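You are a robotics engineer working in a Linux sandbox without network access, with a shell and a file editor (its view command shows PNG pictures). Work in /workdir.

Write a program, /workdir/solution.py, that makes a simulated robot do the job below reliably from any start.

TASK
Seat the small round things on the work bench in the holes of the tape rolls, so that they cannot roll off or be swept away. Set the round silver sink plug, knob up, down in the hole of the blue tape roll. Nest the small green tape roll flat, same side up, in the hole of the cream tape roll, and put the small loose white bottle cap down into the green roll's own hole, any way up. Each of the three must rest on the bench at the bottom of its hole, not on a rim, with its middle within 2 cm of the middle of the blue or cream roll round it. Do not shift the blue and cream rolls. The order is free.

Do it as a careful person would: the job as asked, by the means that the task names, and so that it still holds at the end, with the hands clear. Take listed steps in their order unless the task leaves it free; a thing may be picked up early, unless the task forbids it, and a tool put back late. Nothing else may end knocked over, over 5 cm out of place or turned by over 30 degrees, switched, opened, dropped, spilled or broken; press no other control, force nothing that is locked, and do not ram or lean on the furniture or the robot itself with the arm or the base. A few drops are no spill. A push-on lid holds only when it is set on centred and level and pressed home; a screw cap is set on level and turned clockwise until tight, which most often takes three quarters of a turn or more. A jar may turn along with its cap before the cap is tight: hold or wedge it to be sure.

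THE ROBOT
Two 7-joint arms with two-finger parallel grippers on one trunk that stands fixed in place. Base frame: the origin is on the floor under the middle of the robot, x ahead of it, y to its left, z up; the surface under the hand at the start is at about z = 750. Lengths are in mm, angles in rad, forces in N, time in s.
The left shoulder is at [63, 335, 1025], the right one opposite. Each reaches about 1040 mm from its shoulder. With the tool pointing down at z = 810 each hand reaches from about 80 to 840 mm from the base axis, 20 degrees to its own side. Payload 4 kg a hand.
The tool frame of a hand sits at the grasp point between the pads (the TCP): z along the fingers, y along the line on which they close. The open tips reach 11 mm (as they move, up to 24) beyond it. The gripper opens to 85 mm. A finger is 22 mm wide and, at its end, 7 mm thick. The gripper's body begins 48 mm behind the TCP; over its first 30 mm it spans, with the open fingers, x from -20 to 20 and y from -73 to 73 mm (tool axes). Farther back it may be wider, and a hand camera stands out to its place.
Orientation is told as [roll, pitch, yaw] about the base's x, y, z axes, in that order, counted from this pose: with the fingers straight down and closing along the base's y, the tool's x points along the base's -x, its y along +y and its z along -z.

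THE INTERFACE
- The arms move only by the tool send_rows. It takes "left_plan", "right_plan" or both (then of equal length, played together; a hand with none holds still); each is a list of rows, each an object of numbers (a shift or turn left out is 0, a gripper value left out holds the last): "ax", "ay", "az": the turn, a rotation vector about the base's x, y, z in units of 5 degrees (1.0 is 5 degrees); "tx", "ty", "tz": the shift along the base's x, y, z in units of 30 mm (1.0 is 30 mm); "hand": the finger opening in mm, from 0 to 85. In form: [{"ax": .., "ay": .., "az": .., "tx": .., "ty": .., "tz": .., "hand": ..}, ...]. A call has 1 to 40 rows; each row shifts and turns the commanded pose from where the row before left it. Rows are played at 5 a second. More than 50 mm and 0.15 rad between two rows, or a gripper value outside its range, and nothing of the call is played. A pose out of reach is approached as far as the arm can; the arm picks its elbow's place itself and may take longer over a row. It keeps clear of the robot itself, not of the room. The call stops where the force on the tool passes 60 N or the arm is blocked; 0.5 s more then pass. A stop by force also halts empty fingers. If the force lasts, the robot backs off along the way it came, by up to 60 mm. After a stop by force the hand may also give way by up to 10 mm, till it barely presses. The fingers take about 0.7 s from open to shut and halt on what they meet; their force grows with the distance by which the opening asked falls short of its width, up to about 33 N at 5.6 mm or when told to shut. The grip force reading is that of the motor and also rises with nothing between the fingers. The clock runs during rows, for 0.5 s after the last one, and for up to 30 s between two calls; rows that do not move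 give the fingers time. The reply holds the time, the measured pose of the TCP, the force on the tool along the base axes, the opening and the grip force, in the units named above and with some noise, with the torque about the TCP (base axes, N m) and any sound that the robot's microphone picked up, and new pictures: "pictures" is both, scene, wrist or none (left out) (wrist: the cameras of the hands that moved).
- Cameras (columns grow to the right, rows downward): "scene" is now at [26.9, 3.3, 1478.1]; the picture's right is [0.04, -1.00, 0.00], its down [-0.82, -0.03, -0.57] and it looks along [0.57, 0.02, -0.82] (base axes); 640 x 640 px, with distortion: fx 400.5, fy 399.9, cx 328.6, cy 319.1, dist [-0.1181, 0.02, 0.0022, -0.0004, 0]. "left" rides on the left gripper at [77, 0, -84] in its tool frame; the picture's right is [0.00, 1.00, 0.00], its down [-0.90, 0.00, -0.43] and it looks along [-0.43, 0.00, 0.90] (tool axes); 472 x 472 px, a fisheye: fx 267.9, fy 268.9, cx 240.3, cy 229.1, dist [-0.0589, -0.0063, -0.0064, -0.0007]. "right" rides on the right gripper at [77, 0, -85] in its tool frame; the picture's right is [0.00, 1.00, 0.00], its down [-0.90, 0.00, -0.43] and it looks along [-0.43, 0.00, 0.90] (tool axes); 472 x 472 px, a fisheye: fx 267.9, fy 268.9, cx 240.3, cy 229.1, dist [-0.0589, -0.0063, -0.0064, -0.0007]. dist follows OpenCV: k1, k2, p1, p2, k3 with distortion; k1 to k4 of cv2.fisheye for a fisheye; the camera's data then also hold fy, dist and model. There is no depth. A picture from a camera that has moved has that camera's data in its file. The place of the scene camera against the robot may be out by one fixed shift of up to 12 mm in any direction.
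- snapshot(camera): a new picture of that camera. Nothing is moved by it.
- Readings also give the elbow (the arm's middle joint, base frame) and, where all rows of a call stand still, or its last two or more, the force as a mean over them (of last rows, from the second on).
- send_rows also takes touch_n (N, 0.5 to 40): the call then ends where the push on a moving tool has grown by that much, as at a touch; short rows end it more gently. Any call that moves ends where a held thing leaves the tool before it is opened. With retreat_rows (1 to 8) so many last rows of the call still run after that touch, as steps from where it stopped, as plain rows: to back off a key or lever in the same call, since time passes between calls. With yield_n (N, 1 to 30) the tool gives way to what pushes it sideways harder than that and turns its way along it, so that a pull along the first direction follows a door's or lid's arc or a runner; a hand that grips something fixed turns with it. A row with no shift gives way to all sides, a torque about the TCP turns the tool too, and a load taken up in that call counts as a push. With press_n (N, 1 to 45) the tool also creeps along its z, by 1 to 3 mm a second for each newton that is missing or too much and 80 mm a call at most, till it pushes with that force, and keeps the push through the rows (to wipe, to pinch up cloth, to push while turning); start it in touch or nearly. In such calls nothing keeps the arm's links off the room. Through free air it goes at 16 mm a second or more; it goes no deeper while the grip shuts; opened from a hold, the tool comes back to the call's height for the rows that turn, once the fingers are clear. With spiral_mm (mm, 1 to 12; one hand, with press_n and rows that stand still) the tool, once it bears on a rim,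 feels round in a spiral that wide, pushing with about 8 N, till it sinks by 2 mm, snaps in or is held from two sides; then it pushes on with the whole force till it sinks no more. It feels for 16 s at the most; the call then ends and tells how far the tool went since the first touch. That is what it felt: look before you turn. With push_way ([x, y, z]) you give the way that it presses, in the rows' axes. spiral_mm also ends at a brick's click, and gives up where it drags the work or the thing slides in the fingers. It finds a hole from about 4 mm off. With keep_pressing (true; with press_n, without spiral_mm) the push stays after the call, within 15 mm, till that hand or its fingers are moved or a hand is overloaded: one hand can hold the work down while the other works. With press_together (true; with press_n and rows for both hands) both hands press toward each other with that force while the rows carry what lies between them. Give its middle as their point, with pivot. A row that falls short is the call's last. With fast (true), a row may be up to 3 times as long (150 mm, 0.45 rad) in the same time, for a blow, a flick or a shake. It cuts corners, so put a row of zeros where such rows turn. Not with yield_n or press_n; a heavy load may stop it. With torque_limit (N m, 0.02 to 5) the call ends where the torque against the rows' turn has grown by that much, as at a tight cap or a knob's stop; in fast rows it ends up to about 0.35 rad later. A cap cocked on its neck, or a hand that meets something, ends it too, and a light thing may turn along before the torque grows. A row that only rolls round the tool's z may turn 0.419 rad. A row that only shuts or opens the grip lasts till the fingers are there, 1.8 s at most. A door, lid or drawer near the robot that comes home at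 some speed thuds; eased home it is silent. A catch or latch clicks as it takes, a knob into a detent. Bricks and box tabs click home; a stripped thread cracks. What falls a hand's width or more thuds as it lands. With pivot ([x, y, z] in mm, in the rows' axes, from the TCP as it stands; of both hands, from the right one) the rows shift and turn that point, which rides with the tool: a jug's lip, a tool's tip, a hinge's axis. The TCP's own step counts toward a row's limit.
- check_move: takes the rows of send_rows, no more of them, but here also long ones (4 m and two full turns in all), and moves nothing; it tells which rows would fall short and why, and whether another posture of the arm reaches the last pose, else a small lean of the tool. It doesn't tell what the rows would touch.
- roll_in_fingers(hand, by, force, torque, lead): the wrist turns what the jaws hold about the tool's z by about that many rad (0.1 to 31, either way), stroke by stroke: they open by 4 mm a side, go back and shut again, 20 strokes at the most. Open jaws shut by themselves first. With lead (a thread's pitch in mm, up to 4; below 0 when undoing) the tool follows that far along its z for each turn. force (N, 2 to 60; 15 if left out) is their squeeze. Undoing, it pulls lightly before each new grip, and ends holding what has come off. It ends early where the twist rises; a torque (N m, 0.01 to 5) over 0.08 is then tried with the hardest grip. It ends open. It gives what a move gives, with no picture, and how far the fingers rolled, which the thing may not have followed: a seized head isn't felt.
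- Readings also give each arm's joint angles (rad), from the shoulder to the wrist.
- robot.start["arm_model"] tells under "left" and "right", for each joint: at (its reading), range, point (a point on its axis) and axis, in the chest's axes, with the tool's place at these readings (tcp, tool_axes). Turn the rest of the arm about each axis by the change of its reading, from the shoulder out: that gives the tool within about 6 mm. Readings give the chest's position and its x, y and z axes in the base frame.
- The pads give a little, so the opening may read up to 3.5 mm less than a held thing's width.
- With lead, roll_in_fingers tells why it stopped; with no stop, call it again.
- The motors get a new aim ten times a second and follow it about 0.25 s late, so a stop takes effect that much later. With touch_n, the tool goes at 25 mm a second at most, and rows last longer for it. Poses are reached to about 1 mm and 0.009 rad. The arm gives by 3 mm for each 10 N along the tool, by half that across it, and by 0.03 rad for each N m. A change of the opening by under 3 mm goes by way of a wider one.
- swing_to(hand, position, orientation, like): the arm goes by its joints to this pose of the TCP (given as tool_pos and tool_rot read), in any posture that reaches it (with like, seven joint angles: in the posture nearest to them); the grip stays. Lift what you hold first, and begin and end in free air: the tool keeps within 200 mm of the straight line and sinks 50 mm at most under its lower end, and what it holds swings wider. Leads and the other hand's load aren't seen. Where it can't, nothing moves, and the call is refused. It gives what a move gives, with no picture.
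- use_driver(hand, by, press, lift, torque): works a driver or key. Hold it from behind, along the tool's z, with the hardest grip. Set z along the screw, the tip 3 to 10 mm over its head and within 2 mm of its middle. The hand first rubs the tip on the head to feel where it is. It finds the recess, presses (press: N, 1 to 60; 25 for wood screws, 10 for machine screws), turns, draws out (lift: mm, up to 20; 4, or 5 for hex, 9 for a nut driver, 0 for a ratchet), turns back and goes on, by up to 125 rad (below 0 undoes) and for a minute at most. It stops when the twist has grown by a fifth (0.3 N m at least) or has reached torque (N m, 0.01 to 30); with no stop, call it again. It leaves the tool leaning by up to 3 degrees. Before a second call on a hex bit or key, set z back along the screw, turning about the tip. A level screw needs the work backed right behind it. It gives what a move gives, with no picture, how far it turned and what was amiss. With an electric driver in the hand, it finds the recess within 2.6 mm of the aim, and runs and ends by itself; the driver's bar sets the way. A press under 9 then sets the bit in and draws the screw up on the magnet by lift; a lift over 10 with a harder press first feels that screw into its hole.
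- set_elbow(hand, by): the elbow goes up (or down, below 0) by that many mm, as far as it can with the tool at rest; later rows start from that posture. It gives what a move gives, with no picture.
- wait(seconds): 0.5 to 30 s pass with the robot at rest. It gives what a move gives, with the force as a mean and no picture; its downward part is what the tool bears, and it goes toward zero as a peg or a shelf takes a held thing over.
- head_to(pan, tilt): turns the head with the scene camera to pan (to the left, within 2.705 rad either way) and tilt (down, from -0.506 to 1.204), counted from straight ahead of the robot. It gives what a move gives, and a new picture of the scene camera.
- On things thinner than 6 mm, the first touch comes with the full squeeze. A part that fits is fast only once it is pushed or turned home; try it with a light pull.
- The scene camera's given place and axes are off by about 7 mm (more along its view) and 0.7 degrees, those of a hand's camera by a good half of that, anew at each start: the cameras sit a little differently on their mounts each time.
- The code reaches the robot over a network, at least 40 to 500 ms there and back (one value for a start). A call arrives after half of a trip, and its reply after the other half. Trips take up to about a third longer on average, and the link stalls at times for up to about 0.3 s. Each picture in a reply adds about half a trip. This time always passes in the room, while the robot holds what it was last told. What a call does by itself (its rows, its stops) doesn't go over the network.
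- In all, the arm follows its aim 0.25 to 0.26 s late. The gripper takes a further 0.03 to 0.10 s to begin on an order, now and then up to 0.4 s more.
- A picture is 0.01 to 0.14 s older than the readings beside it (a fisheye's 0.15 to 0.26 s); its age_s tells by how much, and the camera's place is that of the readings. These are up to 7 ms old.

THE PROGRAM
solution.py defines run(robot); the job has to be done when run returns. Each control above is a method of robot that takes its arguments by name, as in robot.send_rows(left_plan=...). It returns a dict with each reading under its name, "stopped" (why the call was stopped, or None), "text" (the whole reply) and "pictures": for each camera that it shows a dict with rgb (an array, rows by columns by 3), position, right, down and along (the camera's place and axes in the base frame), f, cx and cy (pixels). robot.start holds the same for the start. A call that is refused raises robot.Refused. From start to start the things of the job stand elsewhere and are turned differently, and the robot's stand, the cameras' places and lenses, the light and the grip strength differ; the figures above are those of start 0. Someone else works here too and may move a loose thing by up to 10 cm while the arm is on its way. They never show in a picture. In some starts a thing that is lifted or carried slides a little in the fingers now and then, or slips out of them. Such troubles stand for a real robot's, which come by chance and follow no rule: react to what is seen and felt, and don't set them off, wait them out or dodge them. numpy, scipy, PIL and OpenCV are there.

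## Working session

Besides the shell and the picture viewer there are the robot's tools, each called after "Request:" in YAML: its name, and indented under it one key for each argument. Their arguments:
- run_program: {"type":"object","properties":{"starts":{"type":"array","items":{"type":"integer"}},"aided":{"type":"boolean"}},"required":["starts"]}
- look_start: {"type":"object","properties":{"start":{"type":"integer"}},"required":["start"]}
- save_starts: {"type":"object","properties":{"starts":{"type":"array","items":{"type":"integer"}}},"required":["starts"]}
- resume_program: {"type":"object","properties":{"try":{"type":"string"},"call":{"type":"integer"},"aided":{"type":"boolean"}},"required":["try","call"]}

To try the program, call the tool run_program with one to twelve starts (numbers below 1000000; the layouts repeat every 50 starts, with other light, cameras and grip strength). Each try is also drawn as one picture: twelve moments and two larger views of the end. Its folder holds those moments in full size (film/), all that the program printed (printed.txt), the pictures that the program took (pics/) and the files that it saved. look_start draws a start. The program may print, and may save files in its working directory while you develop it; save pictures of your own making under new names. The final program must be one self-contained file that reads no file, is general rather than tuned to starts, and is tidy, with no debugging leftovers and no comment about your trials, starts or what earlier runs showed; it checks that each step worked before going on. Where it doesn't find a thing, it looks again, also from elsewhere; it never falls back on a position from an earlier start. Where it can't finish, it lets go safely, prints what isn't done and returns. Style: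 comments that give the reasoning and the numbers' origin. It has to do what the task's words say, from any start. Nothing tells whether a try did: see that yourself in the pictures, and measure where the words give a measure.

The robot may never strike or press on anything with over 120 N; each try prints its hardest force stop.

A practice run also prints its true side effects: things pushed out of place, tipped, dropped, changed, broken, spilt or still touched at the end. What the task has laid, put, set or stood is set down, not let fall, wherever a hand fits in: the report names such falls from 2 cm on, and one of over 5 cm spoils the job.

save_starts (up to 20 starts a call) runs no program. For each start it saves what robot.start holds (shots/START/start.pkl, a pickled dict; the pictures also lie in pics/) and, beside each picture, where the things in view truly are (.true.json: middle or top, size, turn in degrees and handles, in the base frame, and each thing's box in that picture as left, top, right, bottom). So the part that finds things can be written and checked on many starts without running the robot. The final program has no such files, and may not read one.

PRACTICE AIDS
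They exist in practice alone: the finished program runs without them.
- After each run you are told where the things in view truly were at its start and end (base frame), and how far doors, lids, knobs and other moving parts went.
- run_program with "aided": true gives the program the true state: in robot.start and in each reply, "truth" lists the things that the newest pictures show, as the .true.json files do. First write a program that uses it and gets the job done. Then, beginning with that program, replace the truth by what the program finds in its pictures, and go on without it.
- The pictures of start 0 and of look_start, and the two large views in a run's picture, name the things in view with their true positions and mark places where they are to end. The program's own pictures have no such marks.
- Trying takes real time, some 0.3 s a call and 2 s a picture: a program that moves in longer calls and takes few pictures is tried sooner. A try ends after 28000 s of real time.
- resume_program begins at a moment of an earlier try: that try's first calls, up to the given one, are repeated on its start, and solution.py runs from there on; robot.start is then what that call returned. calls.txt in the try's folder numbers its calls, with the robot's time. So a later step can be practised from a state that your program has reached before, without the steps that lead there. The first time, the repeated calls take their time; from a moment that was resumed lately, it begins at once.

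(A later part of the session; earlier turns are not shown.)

View /workdir/dev/m0.png

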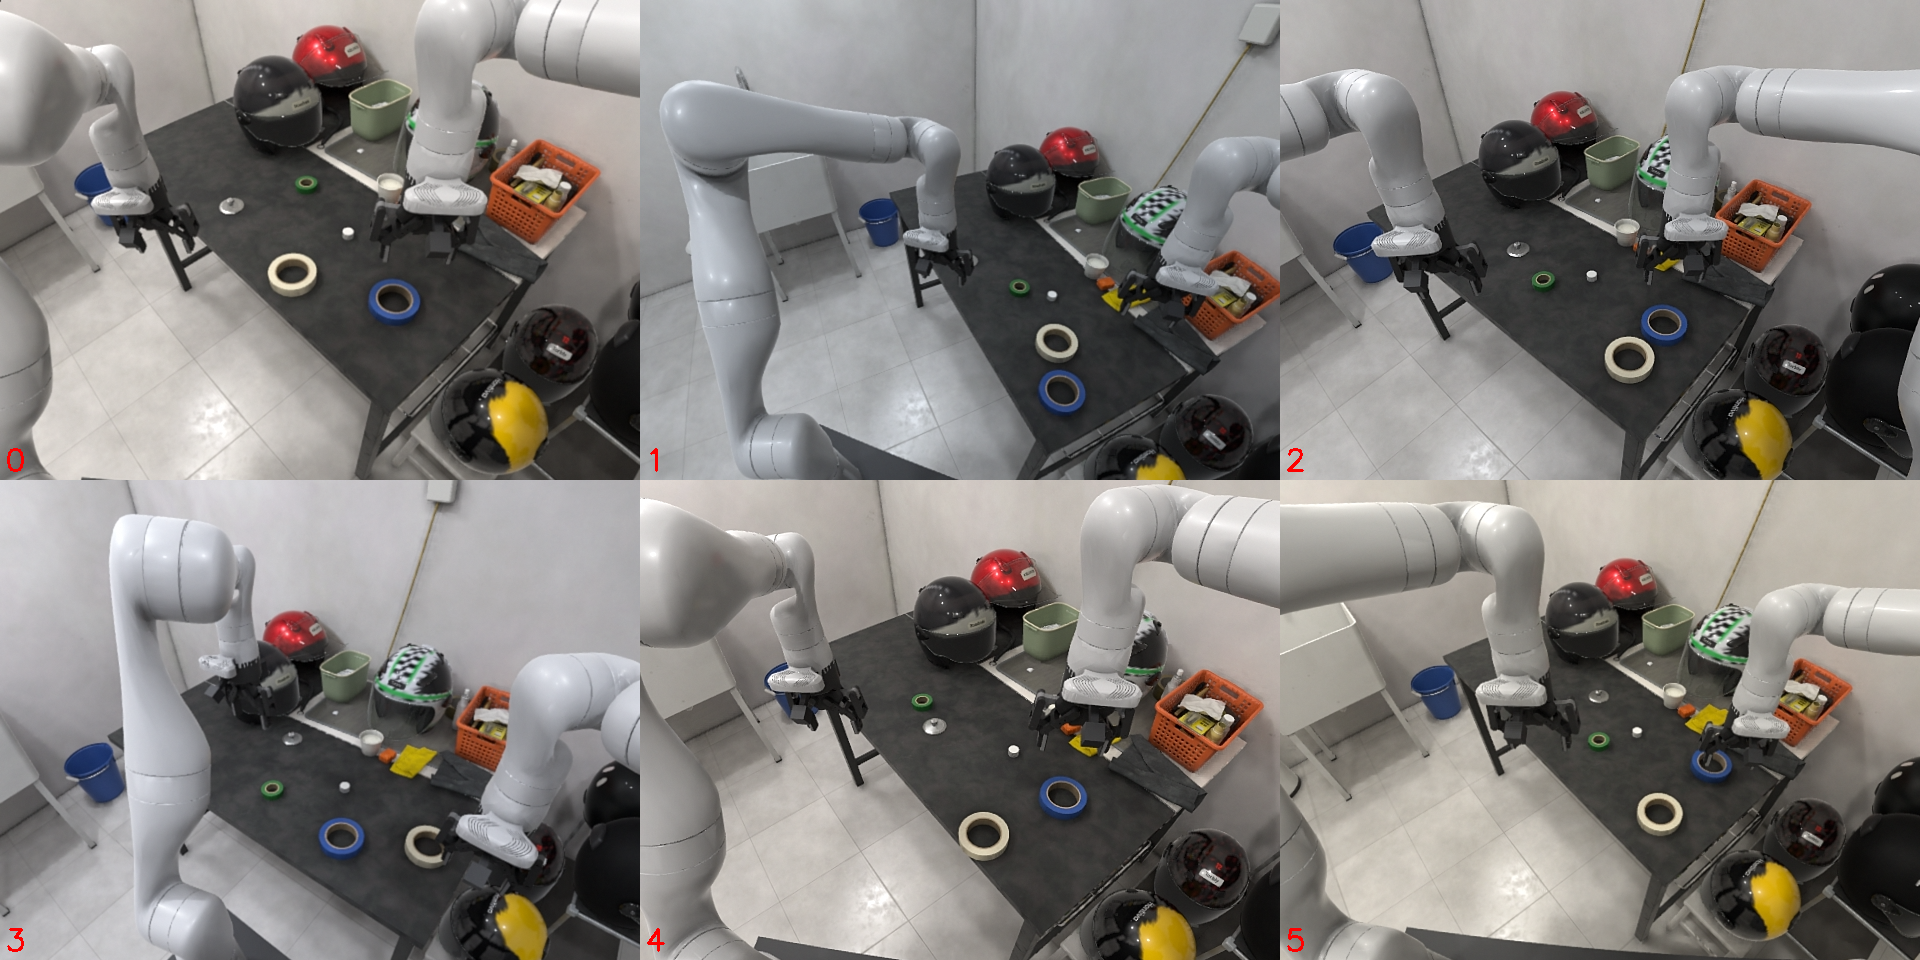

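View /workdir/dev/m1.png

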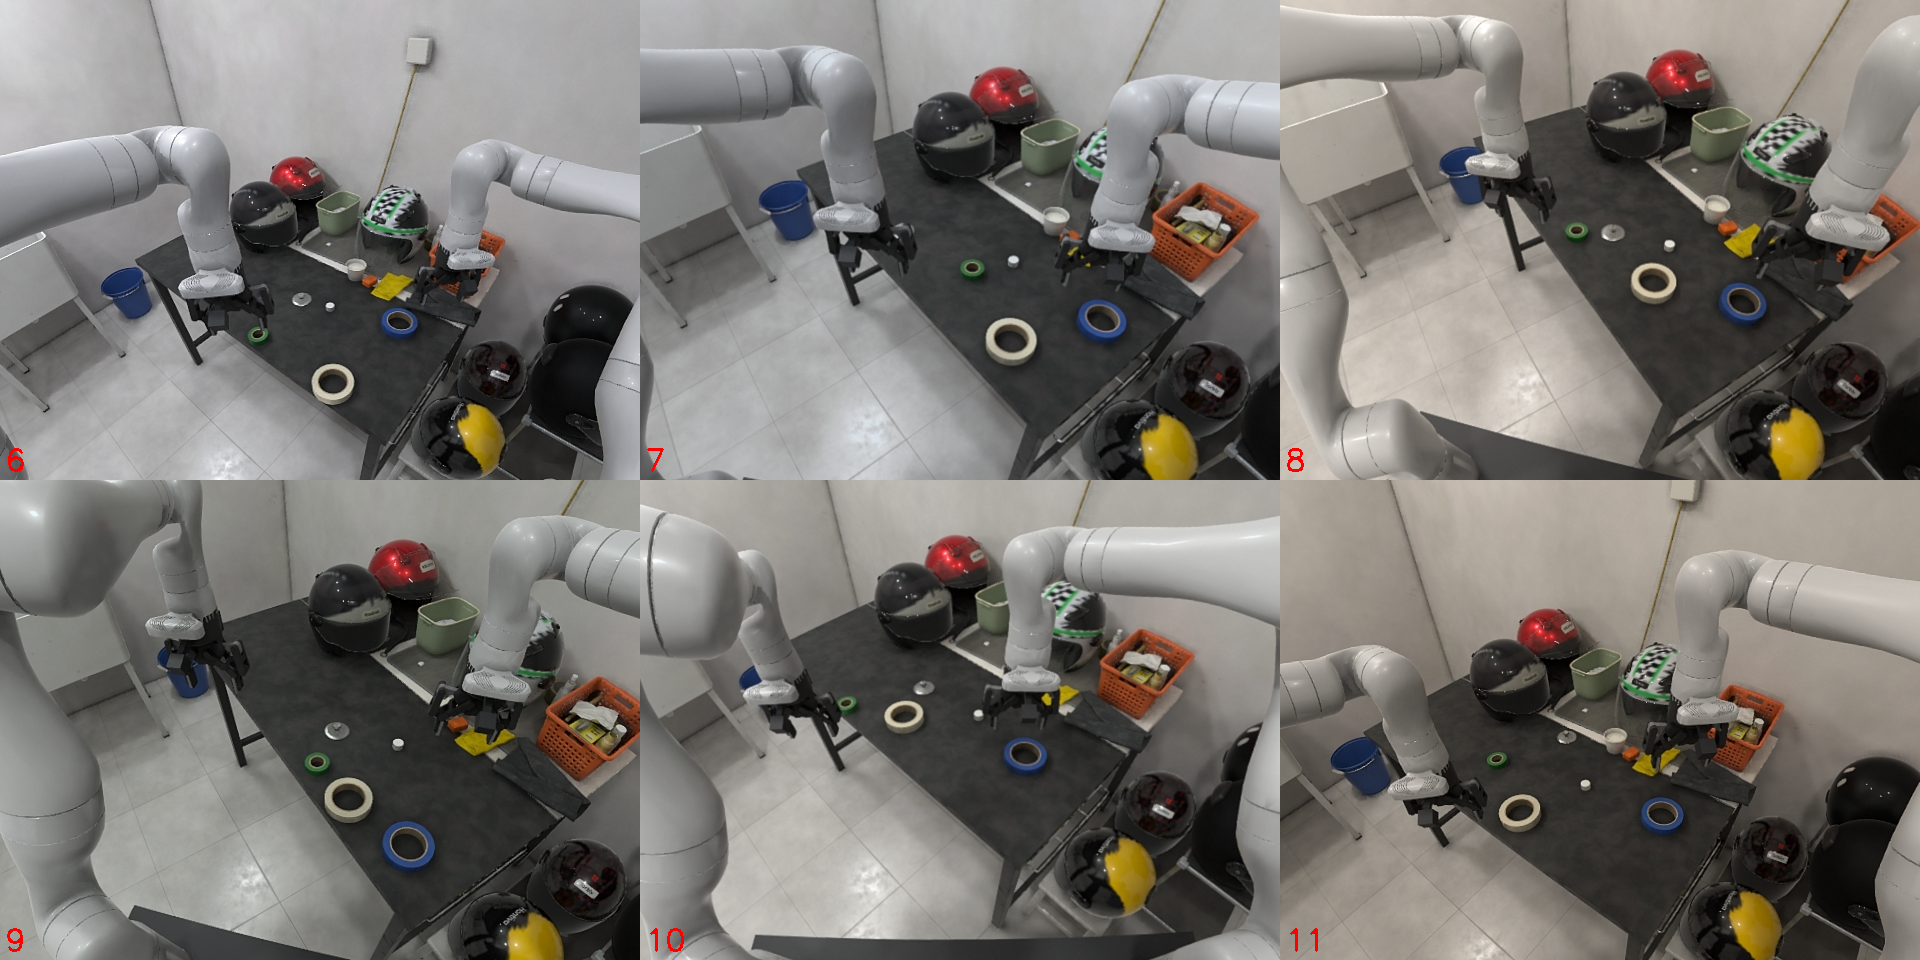

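View /workdir/dev/m2.png

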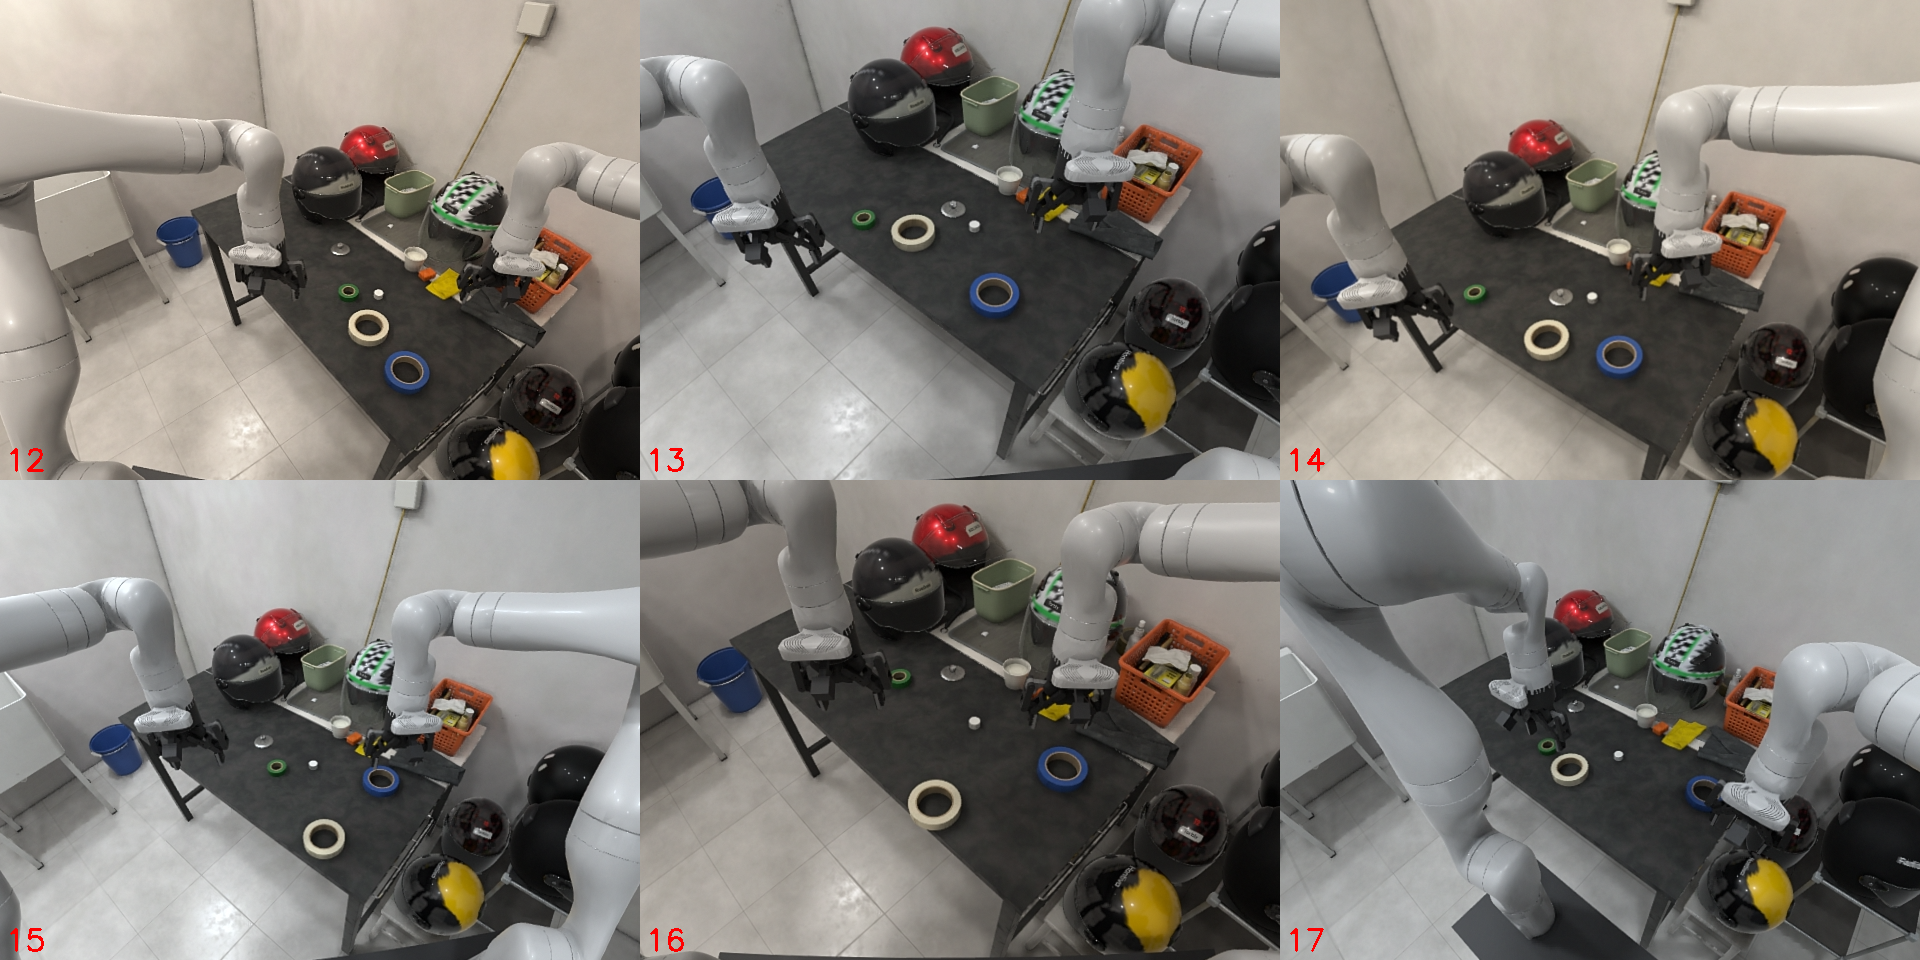

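```bash
cd /workdir; cat > dev/base.py <<'E'
import numpy as np, cv2, pickle
from scipy.spatial.transform import Rotation as Rot
R0=np.diag([-1.,1,-1])
SH={'left':np.array([63,335,1025.]),'right':np.array([63,-335,1025.])}
def ori(yaw,tilt=0,az=0):
    ax=np.array([np.sin(az),-np.cos(az),0])
    return Rot.from_rotvec(ax*tilt).as_matrix()@Rot.from_rotvec([0,0,yaw]).as_matrix()@R0
class B:
    def __init__(s,robot):
        s.r=robot; s.st=dict(robot.start); s.log=[]
    def upd(s,o,tag=''):
        s.st.update(o); s.last=o
        if o.get('pictures'): s.log.append((tag,o))
        return o
    def pose(s,h):
        return np.array(s.st[h+'_tool_pos']),Rot.from_euler('xyz',s.st[h+'_tool_rot']).as_matrix()@R0
    def rows(s,h,p,R=None,step=40,hand=None,astep=.14,rv=None):
        p0,Ra=s.pose(h)
        if rv is None: rv=Rot.from_matrix(R@Ra.T).as_rotvec() if R is not None else np.zeros(3)
        d=np.array(p)-p0
        n=int(max(1,np.ceil(np.linalg.norm(d)/step),np.ceil(np.linalg.norm(rv)/astep)))
        a=rv/n/np.radians(5); t=d/n/30
        row=dict(ax=a[0],ay=a[1],az=a[2],tx=t[0],ty=t[1],tz=t[2])
        row={k:float(v) for k,v in row.items()}
        if hand is not None: row['hand']=float(hand)
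        return [row]*n
    def go(s,h,p,R=None,step=40,hand=None,rv=None,tag='',pad=0,**kw):
        rows=s.rows(h,p,R,step,hand,rv=rv)+[{'tx':0.}]*pad
        while rows:
            o=s.upd(s.r.send_rows(**{h+'_plan':rows[:40]},**kw),tag); rows=rows[40:]
        q,Rq=s.pose(h)
        print(tag,h,'t',o['clock'],'aim',np.round(p,1),'err',np.round(q-p,1),'rot',np.round(Rot.from_matrix(Rq@R.T).as_rotvec(),3) if R is not None else '', 'w',o[h+'_gripper_width'],o[h+'_grip_force'],'F',o[h+'_force'],'q',o[h+'_joint angles'],o['stopped'])
        return o
    def grip(s,h,w,tag='',**kw):
        o=s.upd(s.r.send_rows(**{h+'_plan':[{'hand':float(w)}]},**kw),tag)
        print(tag,'grip',w,'t',o['clock'],o[h+'_tool_pos'],o[h+'_gripper_width'],o[h+'_grip_force'],o[h+'_force'],o['stopped'])
        return o
    def snap(s,c,tag=''):
        o=s.r.snapshot(camera=c); s.log.append((tag,{**s.st,**o})); return o
    def save(s): pickle.dump(s.log,open('log.pkl','wb'))
E
cat > dev/e1.py <<'E'
def run(robot):
    b=B(robot)
    print(robot.start['truth'])
    print([a for a in dir(robot) if not a.startswith('_')])
    o=b.go('right',[330,-450,1100],ori(0),tag='park')
    print(o['text'])
    for pan,tilt in [(-1.0,.6),(1.2,.6),(0.1,.9)]:
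        b.upd(robot.head_to(pan=pan,tilt=tilt),'head')
    p,_=b.pose('left')
    print(robot.check_move(left_plan=b.rows('left',p,rv=np.array([0,0,-np.pi])))['text'])
    print(robot.check_move(left_plan=b.rows('left',p,rv=np.array([0,0,np.pi])))['text'])
    b.go('left',p,rv=np.array([0,0,-np.pi]),tag='flip',pictures='both')
    T={'plug':(734,149),'green':(600,172),'cap':(714,-21),'r1':(417,-76),'r2':(508,74)}
    for n in ['green','plug','cap','r2','r1']:
        x,y=T[n]
        b.go('left',[x-60,y,900],ori(np.pi),tag=n,pad=1,pictures='wrist')
        b.go('left',[x-60,y,820],ori(np.pi),tag=n,pad=1,pictures='wrist')
        if n!='cap': b.go('left',[x,y,810],ori(np.pi),tag=n,pad=1,pictures='wrist')
        b.go('left',[x-60,y,860],ori(np.pi),tag=n)
    b.go('left',[520,200,900],ori(np.pi))
    for w in [60,30,10,0]:
        b.grip('left',w,tag='g%d'%w); o=b.snap('left','g%d'%w)
    print(o['text'])
    b.go('left',[640,70,800],ori(np.pi))
    b.go('left',[640,70,750],ori(np.pi),step=5,touch_n=3,tag='touch',pictures='both')
    print(b.last['text'])
    b.go('left',[640,70,800],ori(np.pi),hand=85)
    b.save()
E
cat dev/base.py dev/e1.py > solution.py
```

```text
(no output)
```

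Request:
run_program:
  starts: [9]
  aided: true

```text
start 9: the program ran to its end; ended at 57 s after 38 calls; force stops 0; side effects: none; picture: runs/002_start9/film.png
truly, at the start (base frame, mm): plug middle [734.0, 149.0, 763.0], turned 98.0 degrees; work bench top [992.0, 32.0, 750.0], turned -135.0 degrees; insulating tape middle [600.0, 172.0, 759.0], turned 8.0 degrees; yellow oil bottle cap middle [714.0, -21.0, 759.0], turned -135.0 degrees; masking tape middle [417.0, -76.0, 762.0], turned -135.0 degrees; masking tape middle [508.0, 74.0, 762.0], turned -135.0 degrees; orange applicator sponge middle [827.0, -179.0, 762.0]; yellow polishing cloth middle [801.0, -259.0, 754.0]; grey buffing cloth middle [682.0, -404.0, 759.0]; paper cup middle [875.0, -135.0, 778.0], turned -135.0 degrees; yellow glue pack middle [770.0, -476.0, 881.0], turned -133.0 degrees
truly, at the end (base frame, mm): plug middle [734.0, 149.0, 763.0], turned 98.0 degrees; work bench top [992.0, 32.0, 750.0], turned -135.0 degrees; insulating tape middle [600.0, 172.0, 759.0], turned 8.0 degrees; yellow oil bottle cap middle [714.0, -21.0, 759.0], turned -135.0 degrees; masking tape middle [508.0, 74.0, 762.0], turned -135.0 degrees; masking tape middle [417.0, -76.0, 762.0], turned -135.0 degrees; paper cup middle [875.0, -135.0, 778.0], turned -135.0 degrees; orange applicator sponge middle [827.0, -179.0, 762.0]; yellow polishing cloth middle [801.0, -259.0, 754.0]; matt black helmet middle [313.0, -705.0, 764.0], turned -45.0 degrees; white helmet visor middle [962.0, -234.0, 850.0], turned to -0.0 degrees (shut 0.0, open 75.0)
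truly, parts that move: grey helmet visor turns from 0 (shut) to 75 (open) degrees: -0 at the start, -0 to -0 on the way, -0 at the end; white helmet visor turns from 0 (shut) to 75 (open) degrees: -0 at the start, -0 to -0 on the way, -0 at the end; black and yellow helmet visor turns from 0 (shut) to 75 (open) degrees: -0 at the start, -0 to -0 on the way, -0 at the end
 0.004] w 85.2 0.1 F [-0.1, 0.3, 0.4] q [0.939, 0.716, 0.0, 1.602, -0.002, 0.833, -0.941] None
r1 left t 42.5 aim [417 -76 810] err [ 1.3  0.7 -1.8] rot [ 0.    -0.002  0.002] w 85.2 0.1 F [0.3, 0.7, 0.7] q [0.845, 0.794, 0.0, 1.477, 0.002, 0.871, -0.848] None
r1 left t 43.7 aim [357 -76 860] err [ 0.1 -1.   0.7] rot [-0.002 -0.005  0.003] w 85.2 0.0 F [-0.5, 0.7, 0.3] q [0.941, 0.644, 0.003, 1.58, 0.002, 0.913, -0.942] None
 left t 46.1 aim [520 200 900] err [0.1 0.8 2.5] rot [-0.003  0.005 -0.007] w 85.2 0.1 F [-0.1, -1.4, -0.2] q [0.276, 0.541, 0.014, 1.613, -0.014, 0.991, -0.25] None
g60 grip 60 t 47.3 [520.1, 201.1, 902.4] 60.7 0.1 [0.3, -0.9, 0.3] None
g30 grip 30 t 48.5 [520.1, 201.1, 902.4] 30.3 0.1 [-0.8, 1.4, -0.1] None
g10 grip 10 t 49.7 [520.1, 201.1, 902.4] 10.4 0.0 [0.2, 0.3, -0.2] None
g0 grip 0 t 50.7 [520.1, 201.2, 902.4] 0.1 16.4 [0.0, 0.2, -0.3] None
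taken
 left t 53.5 aim [640  70 800] err [-0.6  1.5 -1.4] rot [ 0.     0.002 -0.006] w 0.1 16.3 F [-0.2, -0.2, -0.2] q [0.429, 1.002, 0.028, 1.042, -0.026, 1.1, -0.396] None
touch left t 55.5 aim [640  70 750] err [ 0.2  0.2 23.9] rot [-0.     0.001  0.004] w 0.1 16.3 F [0.1, -0.1, -0.4] q [0.431, 1.038, 0.03, 1.045, -0.03, 1.059, -0.405] stopped in row 7 (left hand): the force on the tool changed by as much as was asked; the commanded pose now lies on the row's line, as far along as the tool got
clock: 55.5
left_tool_pos: [640.2, 70.2, 773.9]
left_tool_rot: [0.0, -0.001, -3.138]
left_force: [0.1, -0.1, -0.4]
left_ft_torque: [0.0, 0.03, 0.01]
left_gripper_width: 0.1
left_grip_force: 16.3
left_joint angles: [0.431, 1.038, 0.03, 1.045, -0.03, 1.059, -0.405]
left_elbow: [390.9, 182.5, 1236.2]
right_tool_pos: [330.0, -451.2, 1100.4]
right_tool_rot: [0.0, 0.0, 0.0]
right_force: [0.2, -0.1, 0.0]
right_ft_torque: [-0.01, 0.0, 0.01]
right_gripper_width: 85.0
right_grip_force: 0.1
right_joint angles: [-1.707, 0.469, -1.854, 1.696, 0.449, 1.585, 2.971]
right_elbow: [20.7, -512.3, 1404.4]
left joints allow a turn about the tool's z of: [4.014, -3.142]
chest position: [0.1, -0.1, 1024.8]
chest axes: [[1.0, 0.0, 0.0], [0.0, 1.0, 0.0], [0.0, 0.0, 1.0]]
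head pan, tilt: [0.101, 0.899]
stopped in row 7 (left hand): the force on the tool changed by as much as was asked; the commanded pose now lies on the row's line, as far along as the tool got
 left t 56.8 aim [640  70 800] err [ 0.  -1.2  0. ] rot [ 0.002 -0.    -0.002] w 85.2 0.1 F [-0.1, 0.6, 0.3] q [0.435, 1.004, 0.03, 1.031, -0.026, 1.108, -0.403] None
```

```bash
cd /workdir; ls runs/002_start9 runs/002_start9/pics | tr '\n' ' '; cut -c1-260 runs/002_start9/printed.txt | sed -n 2,48p
```

```text
runs/002_start9: calls.txt film film.png log.pkl pics printed.txt solution.py  runs/002_start9/pics: 000_left.json 000_left.png 000_right.json 000_right.png 000_scene.json 000_scene.png 002_scene.json 002_scene.png 003_scene.json 003_scene.png 004_scene.json 004_scene.png 007_left.json 007_left.png 007_scene.json 007_scene.png 008_left.json 008_left.png 009_left.json 009_left.png 010_left.json 010_left.png 013_left.json 013_left.png 014_left.json 014_left.png 015_left.json 015_left.png 018_left.json 018_left.png 019_left.json 019_left.png 022_left.json 022_left.png 023_left.json 023_left.png 024_left.json 024_left.png 027_left.json 027_left.png 028_left.json 028_left.png 029_left.json 029_left.png 034_left.json 034_left.png 036_left.json 036_left.png 039_left.json 039_left.png 041_left.json 041_left.png 043_left.json 043_left.png 043_scene.json 043_scene.png ['Refused', 'start']
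park right t 3.3 aim [ 330 -450 1100] err [-0.5 -1.8  1.1] rot [ 0.003 -0.005  0.   ] w 85.0 0.0 F [-0.4, -0.5, 0.3] q [-1.719, 0.471, -1.862, 1.698, 0.449, 1.581, 2.972] None
clock: 3.3
left_tool_pos: [524.9, 345.3, 1042.9]
left_tool_rot: [0.0, 0.0, 0.0]
left_force: [0.1, 0.5, 0.2]
left_ft_torque: [-0.02, -0.01, 0.0]
left_gripper_width: 85.2
left_grip_force: 0.1
left_joint angles: [0.422, 0.431, 0.714, 1.407, -0.281, 1.408, -2.85]
left_elbow: [224.9, 263.2, 1403.4]
right_tool_pos: [329.5, -451.8, 1101.1]
right_tool_rot: [0.003, -0.005, 0.0]
right_force: [-0.4, -0.5, 0.3]
right_ft_torque: [0.01, 0.0, 0.0]
right_gripper_width: 85.0
right_grip_force: 0.0
right_joint angles: [-1.719, 0.471, -1.862, 1.698, 0.449, 1.581, 2.972]
right_elbow: [17.9, -513.3, 1403.4]
right joints allow a turn about the tool's z of: [6.283, -0.698]
chest position: [0.1, -0.1, 1024.8]
chest axes: [[1.0, -0.0001, 0.0], [0.0001, 1.0, 0.0], [0.0, 0.0, 1.0]]
head pan, tilt: [0.218, 0.984]
every row is in reach
left hand would fall short: row 8, 9, 10, 11, 12, 13, 14, 15, 16, 17, 18, 19, 20, 21, 22, 23 (row 8: joint 6, 7 at its end (1 is at the shoulder); short by 1.0 mm and 0.14 rad; another posture of the arm reaches the last pose)
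flip left t 14.9 aim [ 524.9  345.3 1042.9] err [ 0.2  0.6 -0.3] rot  w 85.2 0.1 F [0.5, 0.4, 0.0] q [-0.003, 0.386, 0.051, 1.386, -0.017, 1.375, 0.051] None
green left t 16.9 aim [540 172 900] err [-1.1 -0.4 -1.6] rot [ 0.002 -0.002 -0.002] w 85.2 0.0 F [-1.0, 1.6, 0.1] q [0.319, 0.597, 0.002, 1.527, 0.002, 1.018, -0.318] None
green left t 18.1 aim [540 172 820] err [-1.4 -0.8 -1.1] rot [-0.    -0.004 -0.002] w 85.2 0.1 F [0.0, -0.6, 0.7] q [0.319, 0.71, 0.002, 1.614, 0.0, 0.813, -0.318] None
green left t 19.3 aim [600 172 810] err [0.9 1.2 1.7] rot [-0.007  0.004 -0.002] w 85.2 0.0 F [0.1, 0.3, -0.5] q [0.276, 0.831, -0.002, 1.377, -0.007, 0.934, -0.271] None
green left t 20.5 aim [540 172 860] err [-1.7 -1.9  2.7] rot [ 0.002 -0.005  0.   ] w 85.2 0.1 F [0.6, 0.0, 0.2] q [0.325, 0.642, 0.003, 1.576, 0.002, 0.92, -0.323] None
plug left t 22.2 aim [674 149 900] err [2.4 0.7 0.1] rot [ 0.003  0.002 -0.002] w 85.2 0.0 F [-0.3, 0.1, -0.7] q [0.29, 0.925, 0.016, 0.864, -0.009, 1.354, -0.278] None
plug left t 23.6 aim [674 149 820] err [-0.6  1.6 -3.3] rot [-0.003  0.005  0.   ] w 85.2 0.1 F [-0.9, -0.1, -1.1] q [0.284, 0.995, 0.01, 0.993, -0.014, 1.157, -0.272] None
plug left t 24.9 aim [734 149 810] err [ 0.1 -0.5  1.4] rot [-0.002 -0.003 -0.001] w 85.2 0.1 F [0.1, -0.6, 0.1] q [0.265, 1.182, 0.019, 0.593, -0.019, 1.363, -0.255] None
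plug left t 26.6 aim [674 149 860] err [ 0.6 -0.8 -2. ] rot [-0.002 -0.003 -0.001] w 85.2 0.0 F [-0.2, -1.0, 0.0] q [0.291, 0.949, 0.014, 0.951, -0.012, 1.237, -0.279] None
cap left t 29.1 aim [654 -21 900] err [ 1.4 -0.3  0.7] rot [0.005 0.003 0.006] w 85.2 0.2 F [0.1, 0.5, -0.5] q [0.538, 1.119, 0.031, 0.443, -0.026, 1.583, -0.529] None
cap left t 31.3 aim [654 -21 820] err [-1.2  0.1 -0.2] rot [-0.002 -0.003 -0.004] w 85.2 0.0 F [0.2, 0.1, -0.5] q [0.539, 1.138, 0.026, 0.665, -0.024, 1.337, -0.52] None
cap left t 32.3 aim [654 -21 860] err [-0.6  0.6  1.4] rot [0.004 0.002 0.006] w 85.2 0.1 F [0.1, 0.1, 0.2] q [0.539, 1.117, 0.03, 0.574, -0.024, 1.454, -0.529] None
r2 left t 34.4 aim [448  74 900] err [-0.3 -1.4  1.7] rot [-0.    -0.002 -0.004] w 85.2 0.0 F [-0.8, -0.9, 0.0] q [0.588, 0.515, 0.007, 1.667, -0.002, 0.958, -0.578] None
r2 left t 35.8 aim [448  74 820] err [ 1.2  0.8 -0.2] rot [ 0.002 -0.    -0.004] w 85.2 0.0 F [0.5, -0.3, -0.7] q [0.583, 0.644, 0.007, 1.756, -0.003, 0.742, -0.572] None
r2 left t 37.0 aim [508  74 810] err [0.7 1.2 0.1] rot [-0.002  0.005  0.004] w 85.2 0.0 F [-0.6, -0.8, 0.5] q [0.515, 0.749, 0.005, 1.569, -0.009, 0.829, -0.508] None
r2 left t 38.0 aim [448  74 860] err [-0.8 -1.5  0. ] rot [-0.003 -0.009  0.004] w 85.2 0.0 F [0.2, -0.6, -0.5] q [0.59, 0.571, 0.009, 1.728, -0.003, 0.834, -0.585] None
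r1 left t 40.0 aim [357 -76 900] err [0.2 1.7 0.2] rot [-0.004  0.002 -0.006] w 85.2 0.0 F [0.5, 0.1, -0.7] q [0.929, 0.588, -0.005, 1.534, -0.002, 1.016, -0.927] None
r1 left t 41.4 aim [357 -76 820] err [-0.5 -1.6 -0.4] rot [0.005 0.005 0.004] w 85.2 0.1 F [-0.1, 0.3, 0.4] q [0.939, 0.716, 0.0, 1.602, -0.002, 0.833, -0.941] None
r1 left t 42.5 aim [417 -76 810] err [ 1.3  0.7 -1.8] rot [ 0.    -0.002  0.002] w 85.2 0.1 F [0.3, 0.7, 0.7] q [0.845, 0.794, 0.0, 1.477, 0.002, 0.871, -0.848] None
r1 left t 43.7 aim [357 -76 860] err [ 0.1 -1.   0.7] rot [-0.002 -0.005  0.003] w 85.2 0.0 F [-0.5, 0.7, 0.3] q [0.941, 0.644, 0.003, 1.58, 0.002, 0.913, -0.942] None
 left t 46.1 aim [520 200 900] err [0.1 0.8 2.5] rot [-0.003  0.005 -0.007] w 85.2 0.1 F [-0.1, -1.4, -0.2] q [0.276, 0.541, 0.014, 1.613, -0.014, 0.991, -0.25] None
g60 grip 60 t 47.3 [520.1, 201.1, 902.4] 60.7 0.1 [0.3, -0.9, 0.3] None
```

```bash
cd /workdir; cat > dev/tile.py <<'E'
import sys,cv2,numpy as np,os
out=sys.argv[1]; cols=int(sys.argv[2]); sz=int(sys.argv[3]); fs=sys.argv[4:]
ims=[]
for f in fs:
    im=cv2.imread(f); im=cv2.resize(im,(sz,sz),interpolation=cv2.INTER_AREA if sz<im.shape[0] else cv2.INTER_CUBIC)
    cv2.putText(im,os.path.basename(f)[:-4],(3,14),0,.5,(0,255,255),1); ims.append(im)
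while len(ims)%cols: ims.append(np.zeros_like(ims[0]))
cv2.imwrite(out,np.vstack([np.hstack(ims[i:i+cols]) for i in range(0,len(ims),cols)]))
E
P=runs/002_start9/pics; python3 dev/tile.py dev/a.png 4 472 $P/00{7,8,9}_left.png $P/01{0,3,4,5,8,9}_left.png $P/02{2,3,4}_left.png;  python3 dev/tile.py dev/b.png 4 472 $P/02{7,8,9}_left.png $P/03{4,6}_left.png $P/04{1,3}_left.png $P/00{2,3,4,7}_scene.png $P/043_scene.png
```

```text
(no output)
```

View /workdir/dev/a.png

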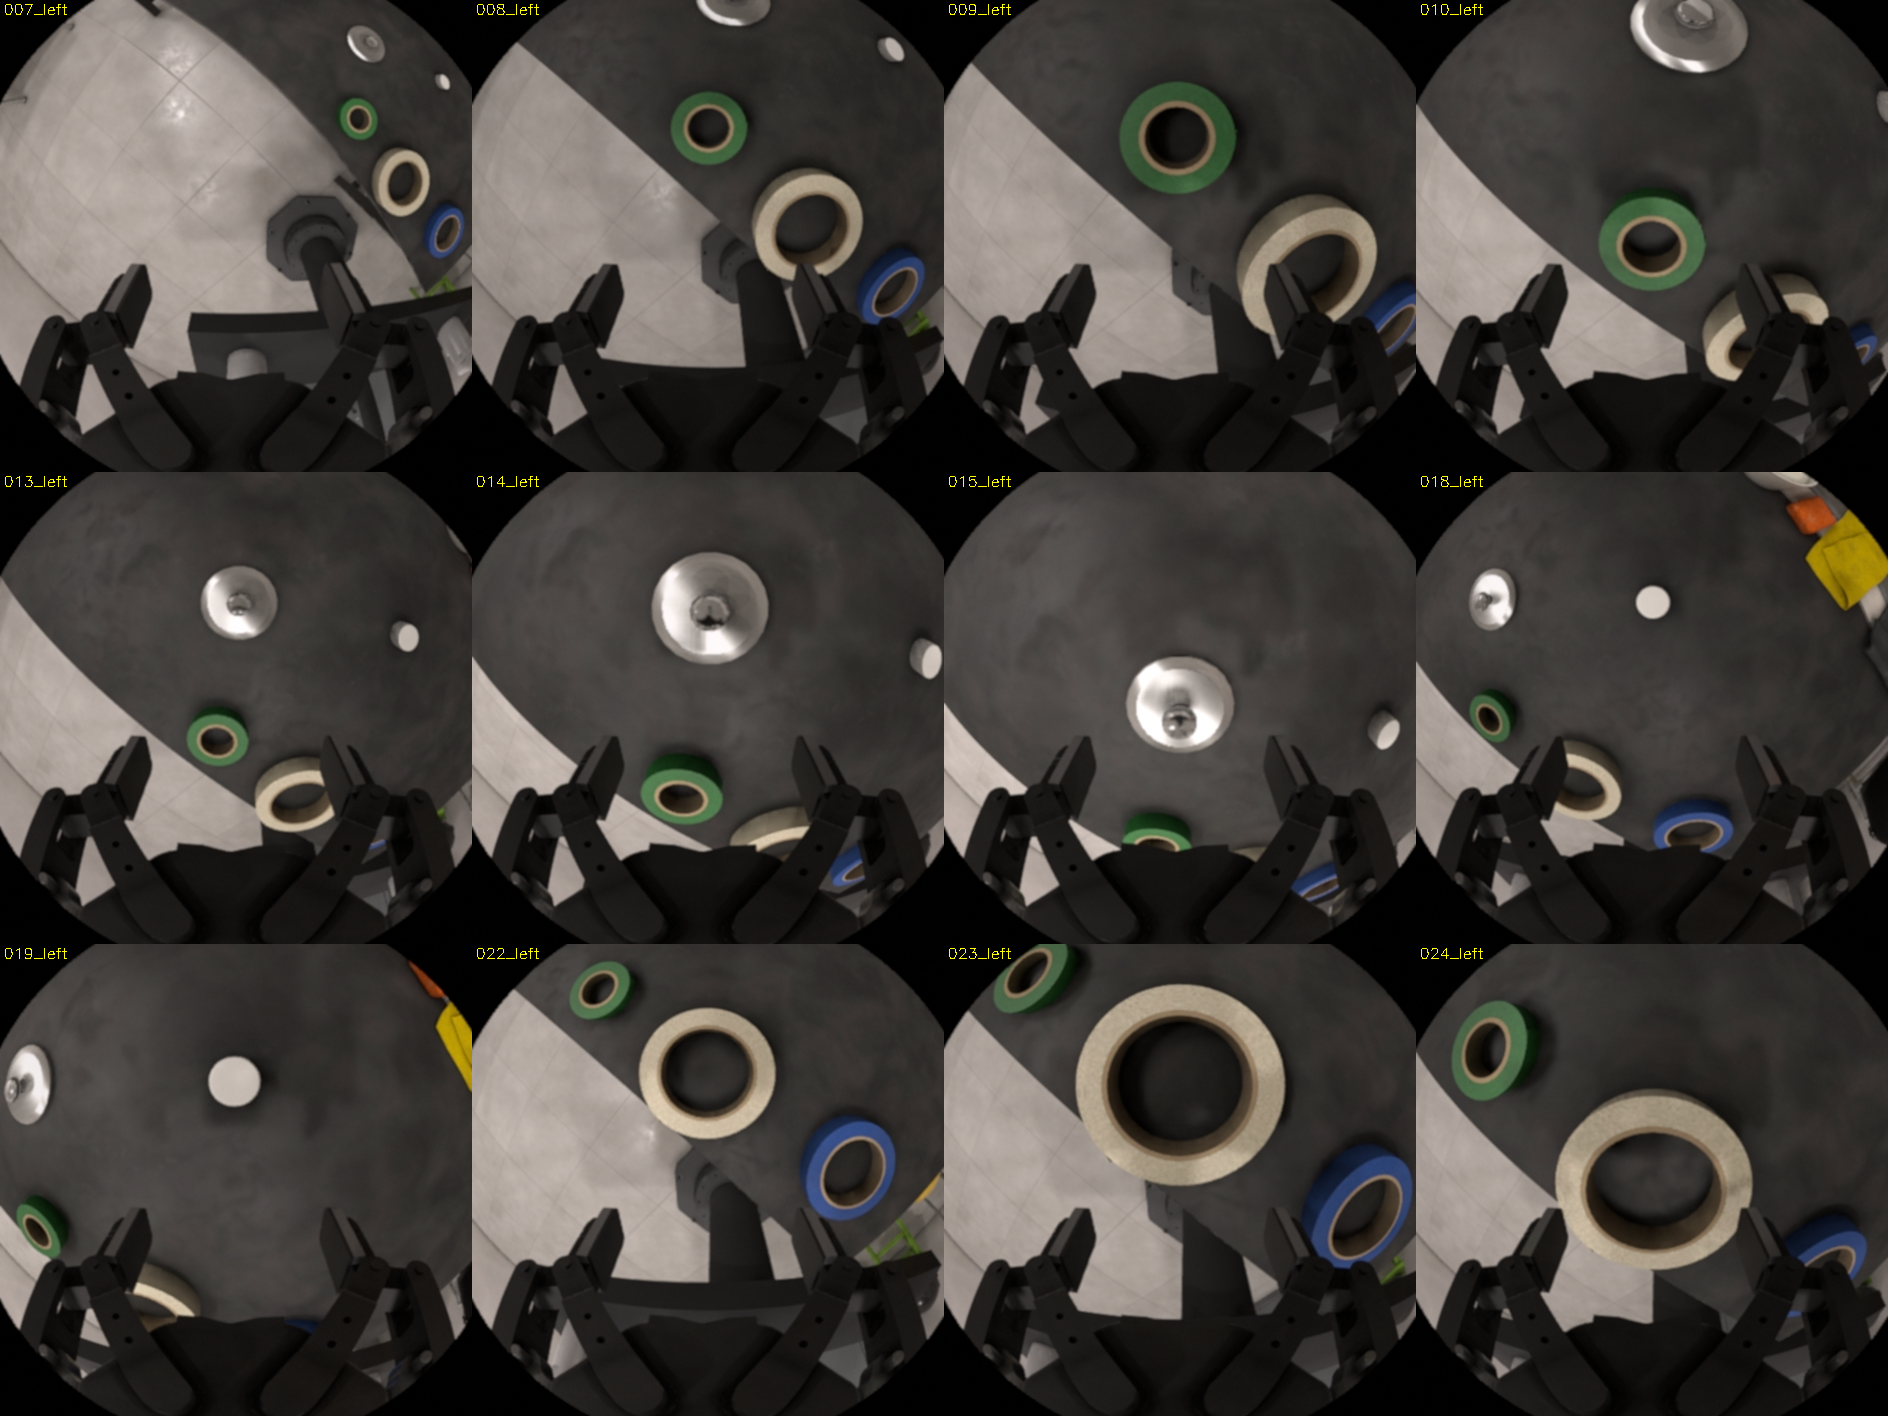

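View /workdir/dev/b.png

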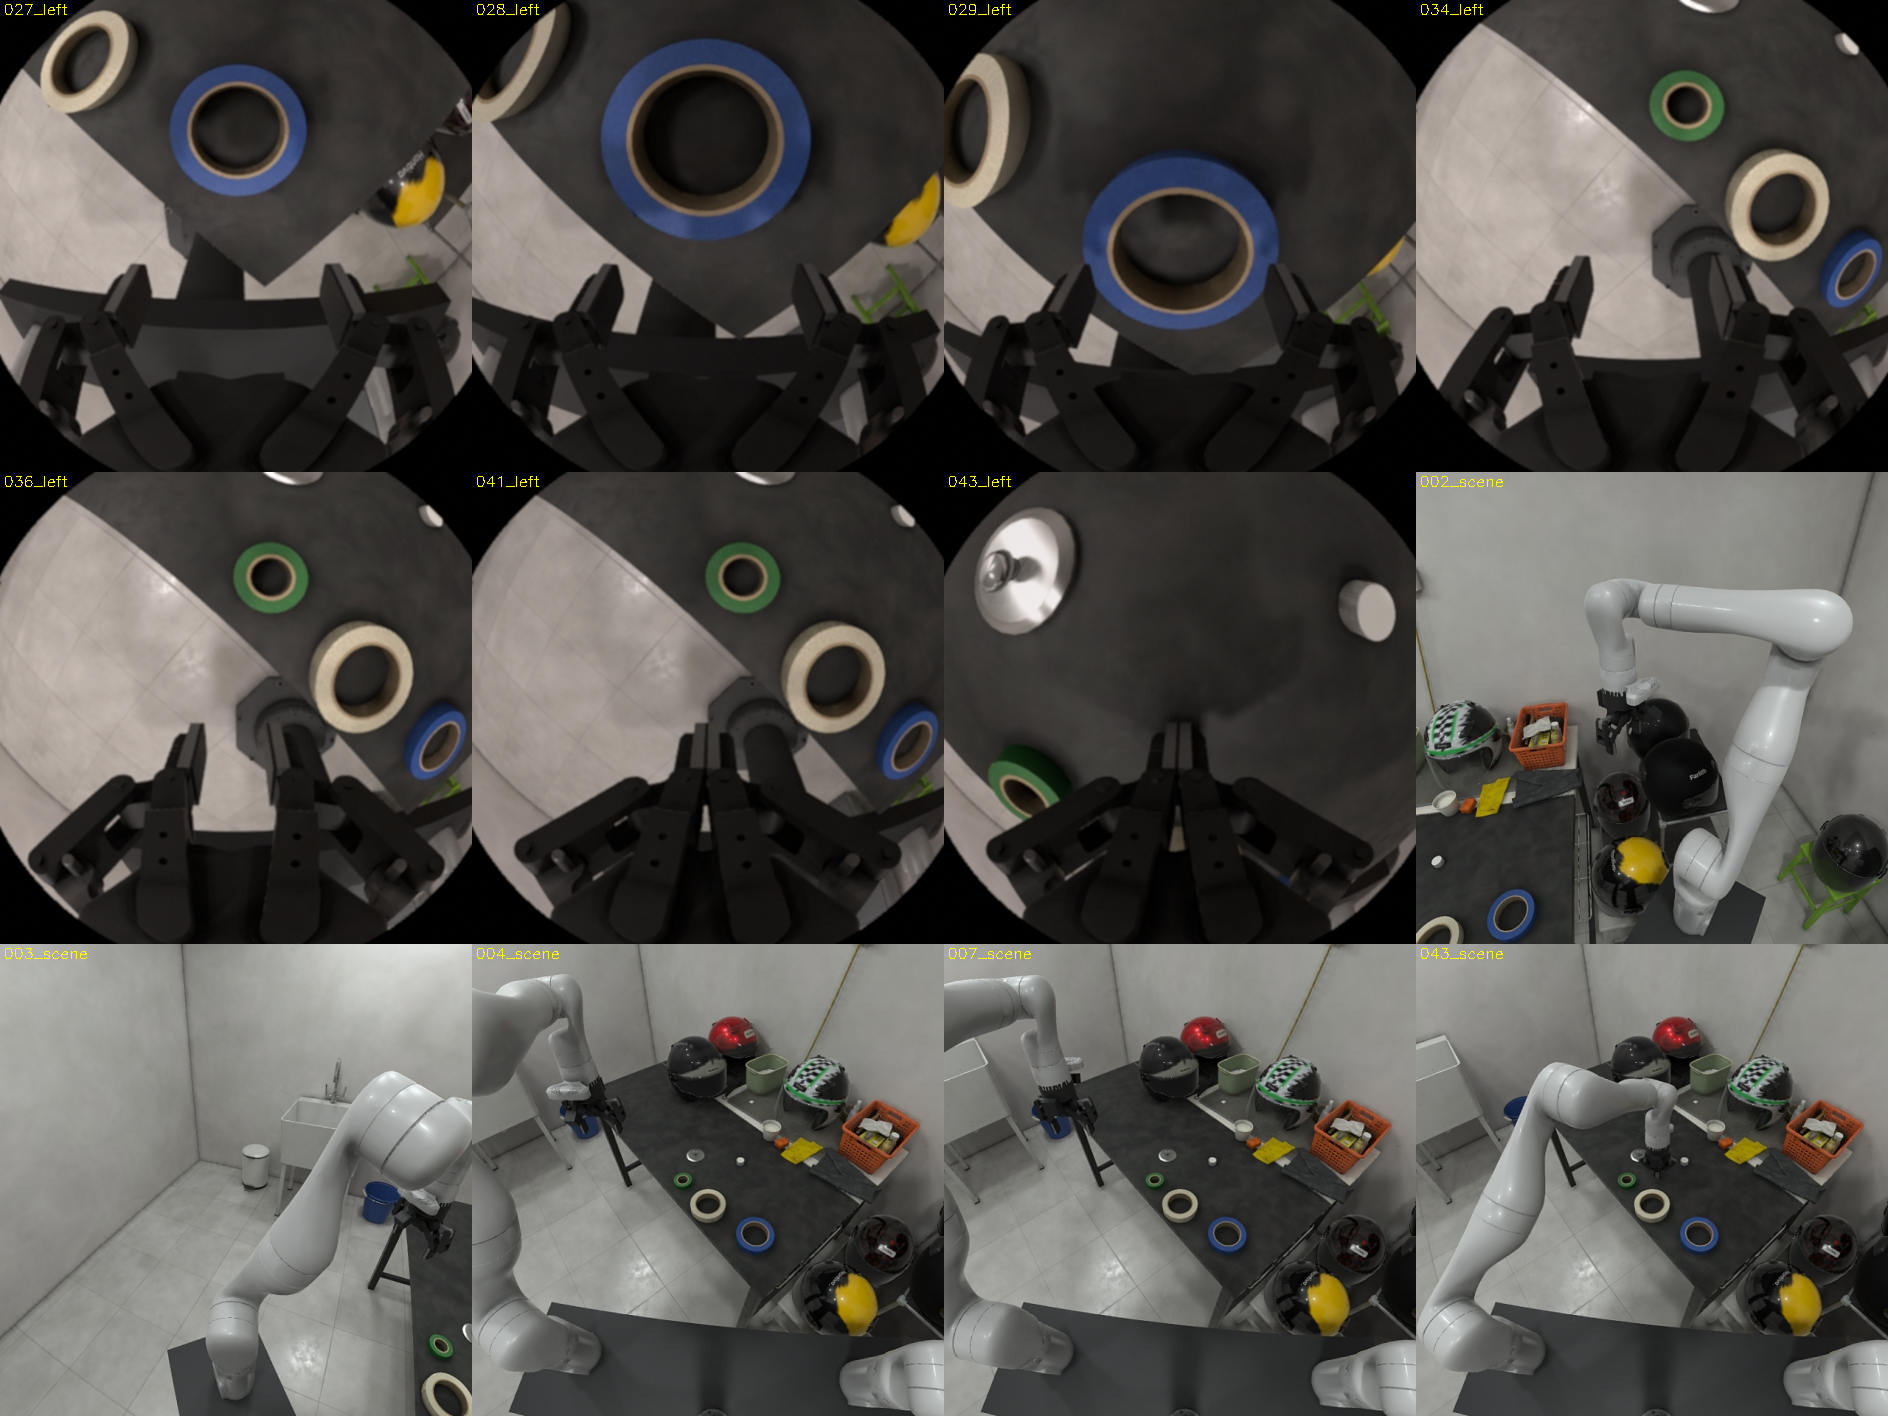

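```bash
cd /workdir; cat > dev/cam.py <<'E'
import numpy as np, cv2, pickle, json
def project(c,P):
    P=np.asarray(P,float); d=P-np.asarray(c['position'])
    x=d@np.asarray(c['right']); y=d@np.asarray(c['down']); z=d@np.asarray(c['along'])
    k=c['dist']
    if c['model']=='fisheye':
        r=np.hypot(x,y)+1e-9; t=np.arctan2(r,z); t2=t*t
        s=t*(1+t2*(k[0]+t2*(k[1]+t2*(k[2]+t2*k[3]))))/r
        u,v=x*s,y*s
    else:
        x=x/z;y=y/z;r2=x*x+y*y; g=1+r2*(k[0]+r2*(k[1]+r2*k[4]))
        u=x*g+2*k[2]*x*y+k[3]*(r2+2*x*x); v=y*g+k[2]*(r2+2*y*y)+2*k[3]*x*y
    return np.stack([c['f']*u+c['cx'],c['fy']*v+c['cy']],-1)
def rect(c,xy,z,half,res):
    a=np.arange(-half,half+res/2,res)
    X,Y=np.meshgrid(xy[0]-a,xy[1]-a,indexing='ij')
    uv=project(c,np.stack([X,Y,np.full_like(X,z)],-1)).astype(np.float32)
    return cv2.remap(c['rgb'],uv[...,0],uv[...,1],cv2.INTER_CUBIC)
def load(f):
    c=json.load(open(f+'.json')); c['rgb']=cv2.imread(f+'.png')[...,::-1].copy(); return c
E
cat > dev/t.py <<'E'
from cam import *
P='../runs/002_start9/pics/'
L=[('009',(600,172),769),('010',(600,172),769),('014',(734,149),756),('015',(734,149),756),('043',(734,149),756),('019',(714,-21),768),('023',(508,74),775),('028',(417,-76),775)]
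ims=[]
for n,xy,z in L:
    c=load(P+n+'_left'); h=60 if z==775 else 45
    im=rect(c,xy,z,h,h/225)[:450,:450].copy(); ims.append(im)
    for k in range(-h//10*10,h+1,10):
        p=int(225+k*225/h); cv2.line(im,(p,0),(p,8),(255,255,0)); cv2.line(im,(0,p),(8,p),(255,255,0))
cv2.imwrite('a.png',np.vstack([np.hstack(ims[:4]),np.hstack(ims[4:])])[...,::-1])
E
cd dev; python3 t.py
```

```text
(no output)
```

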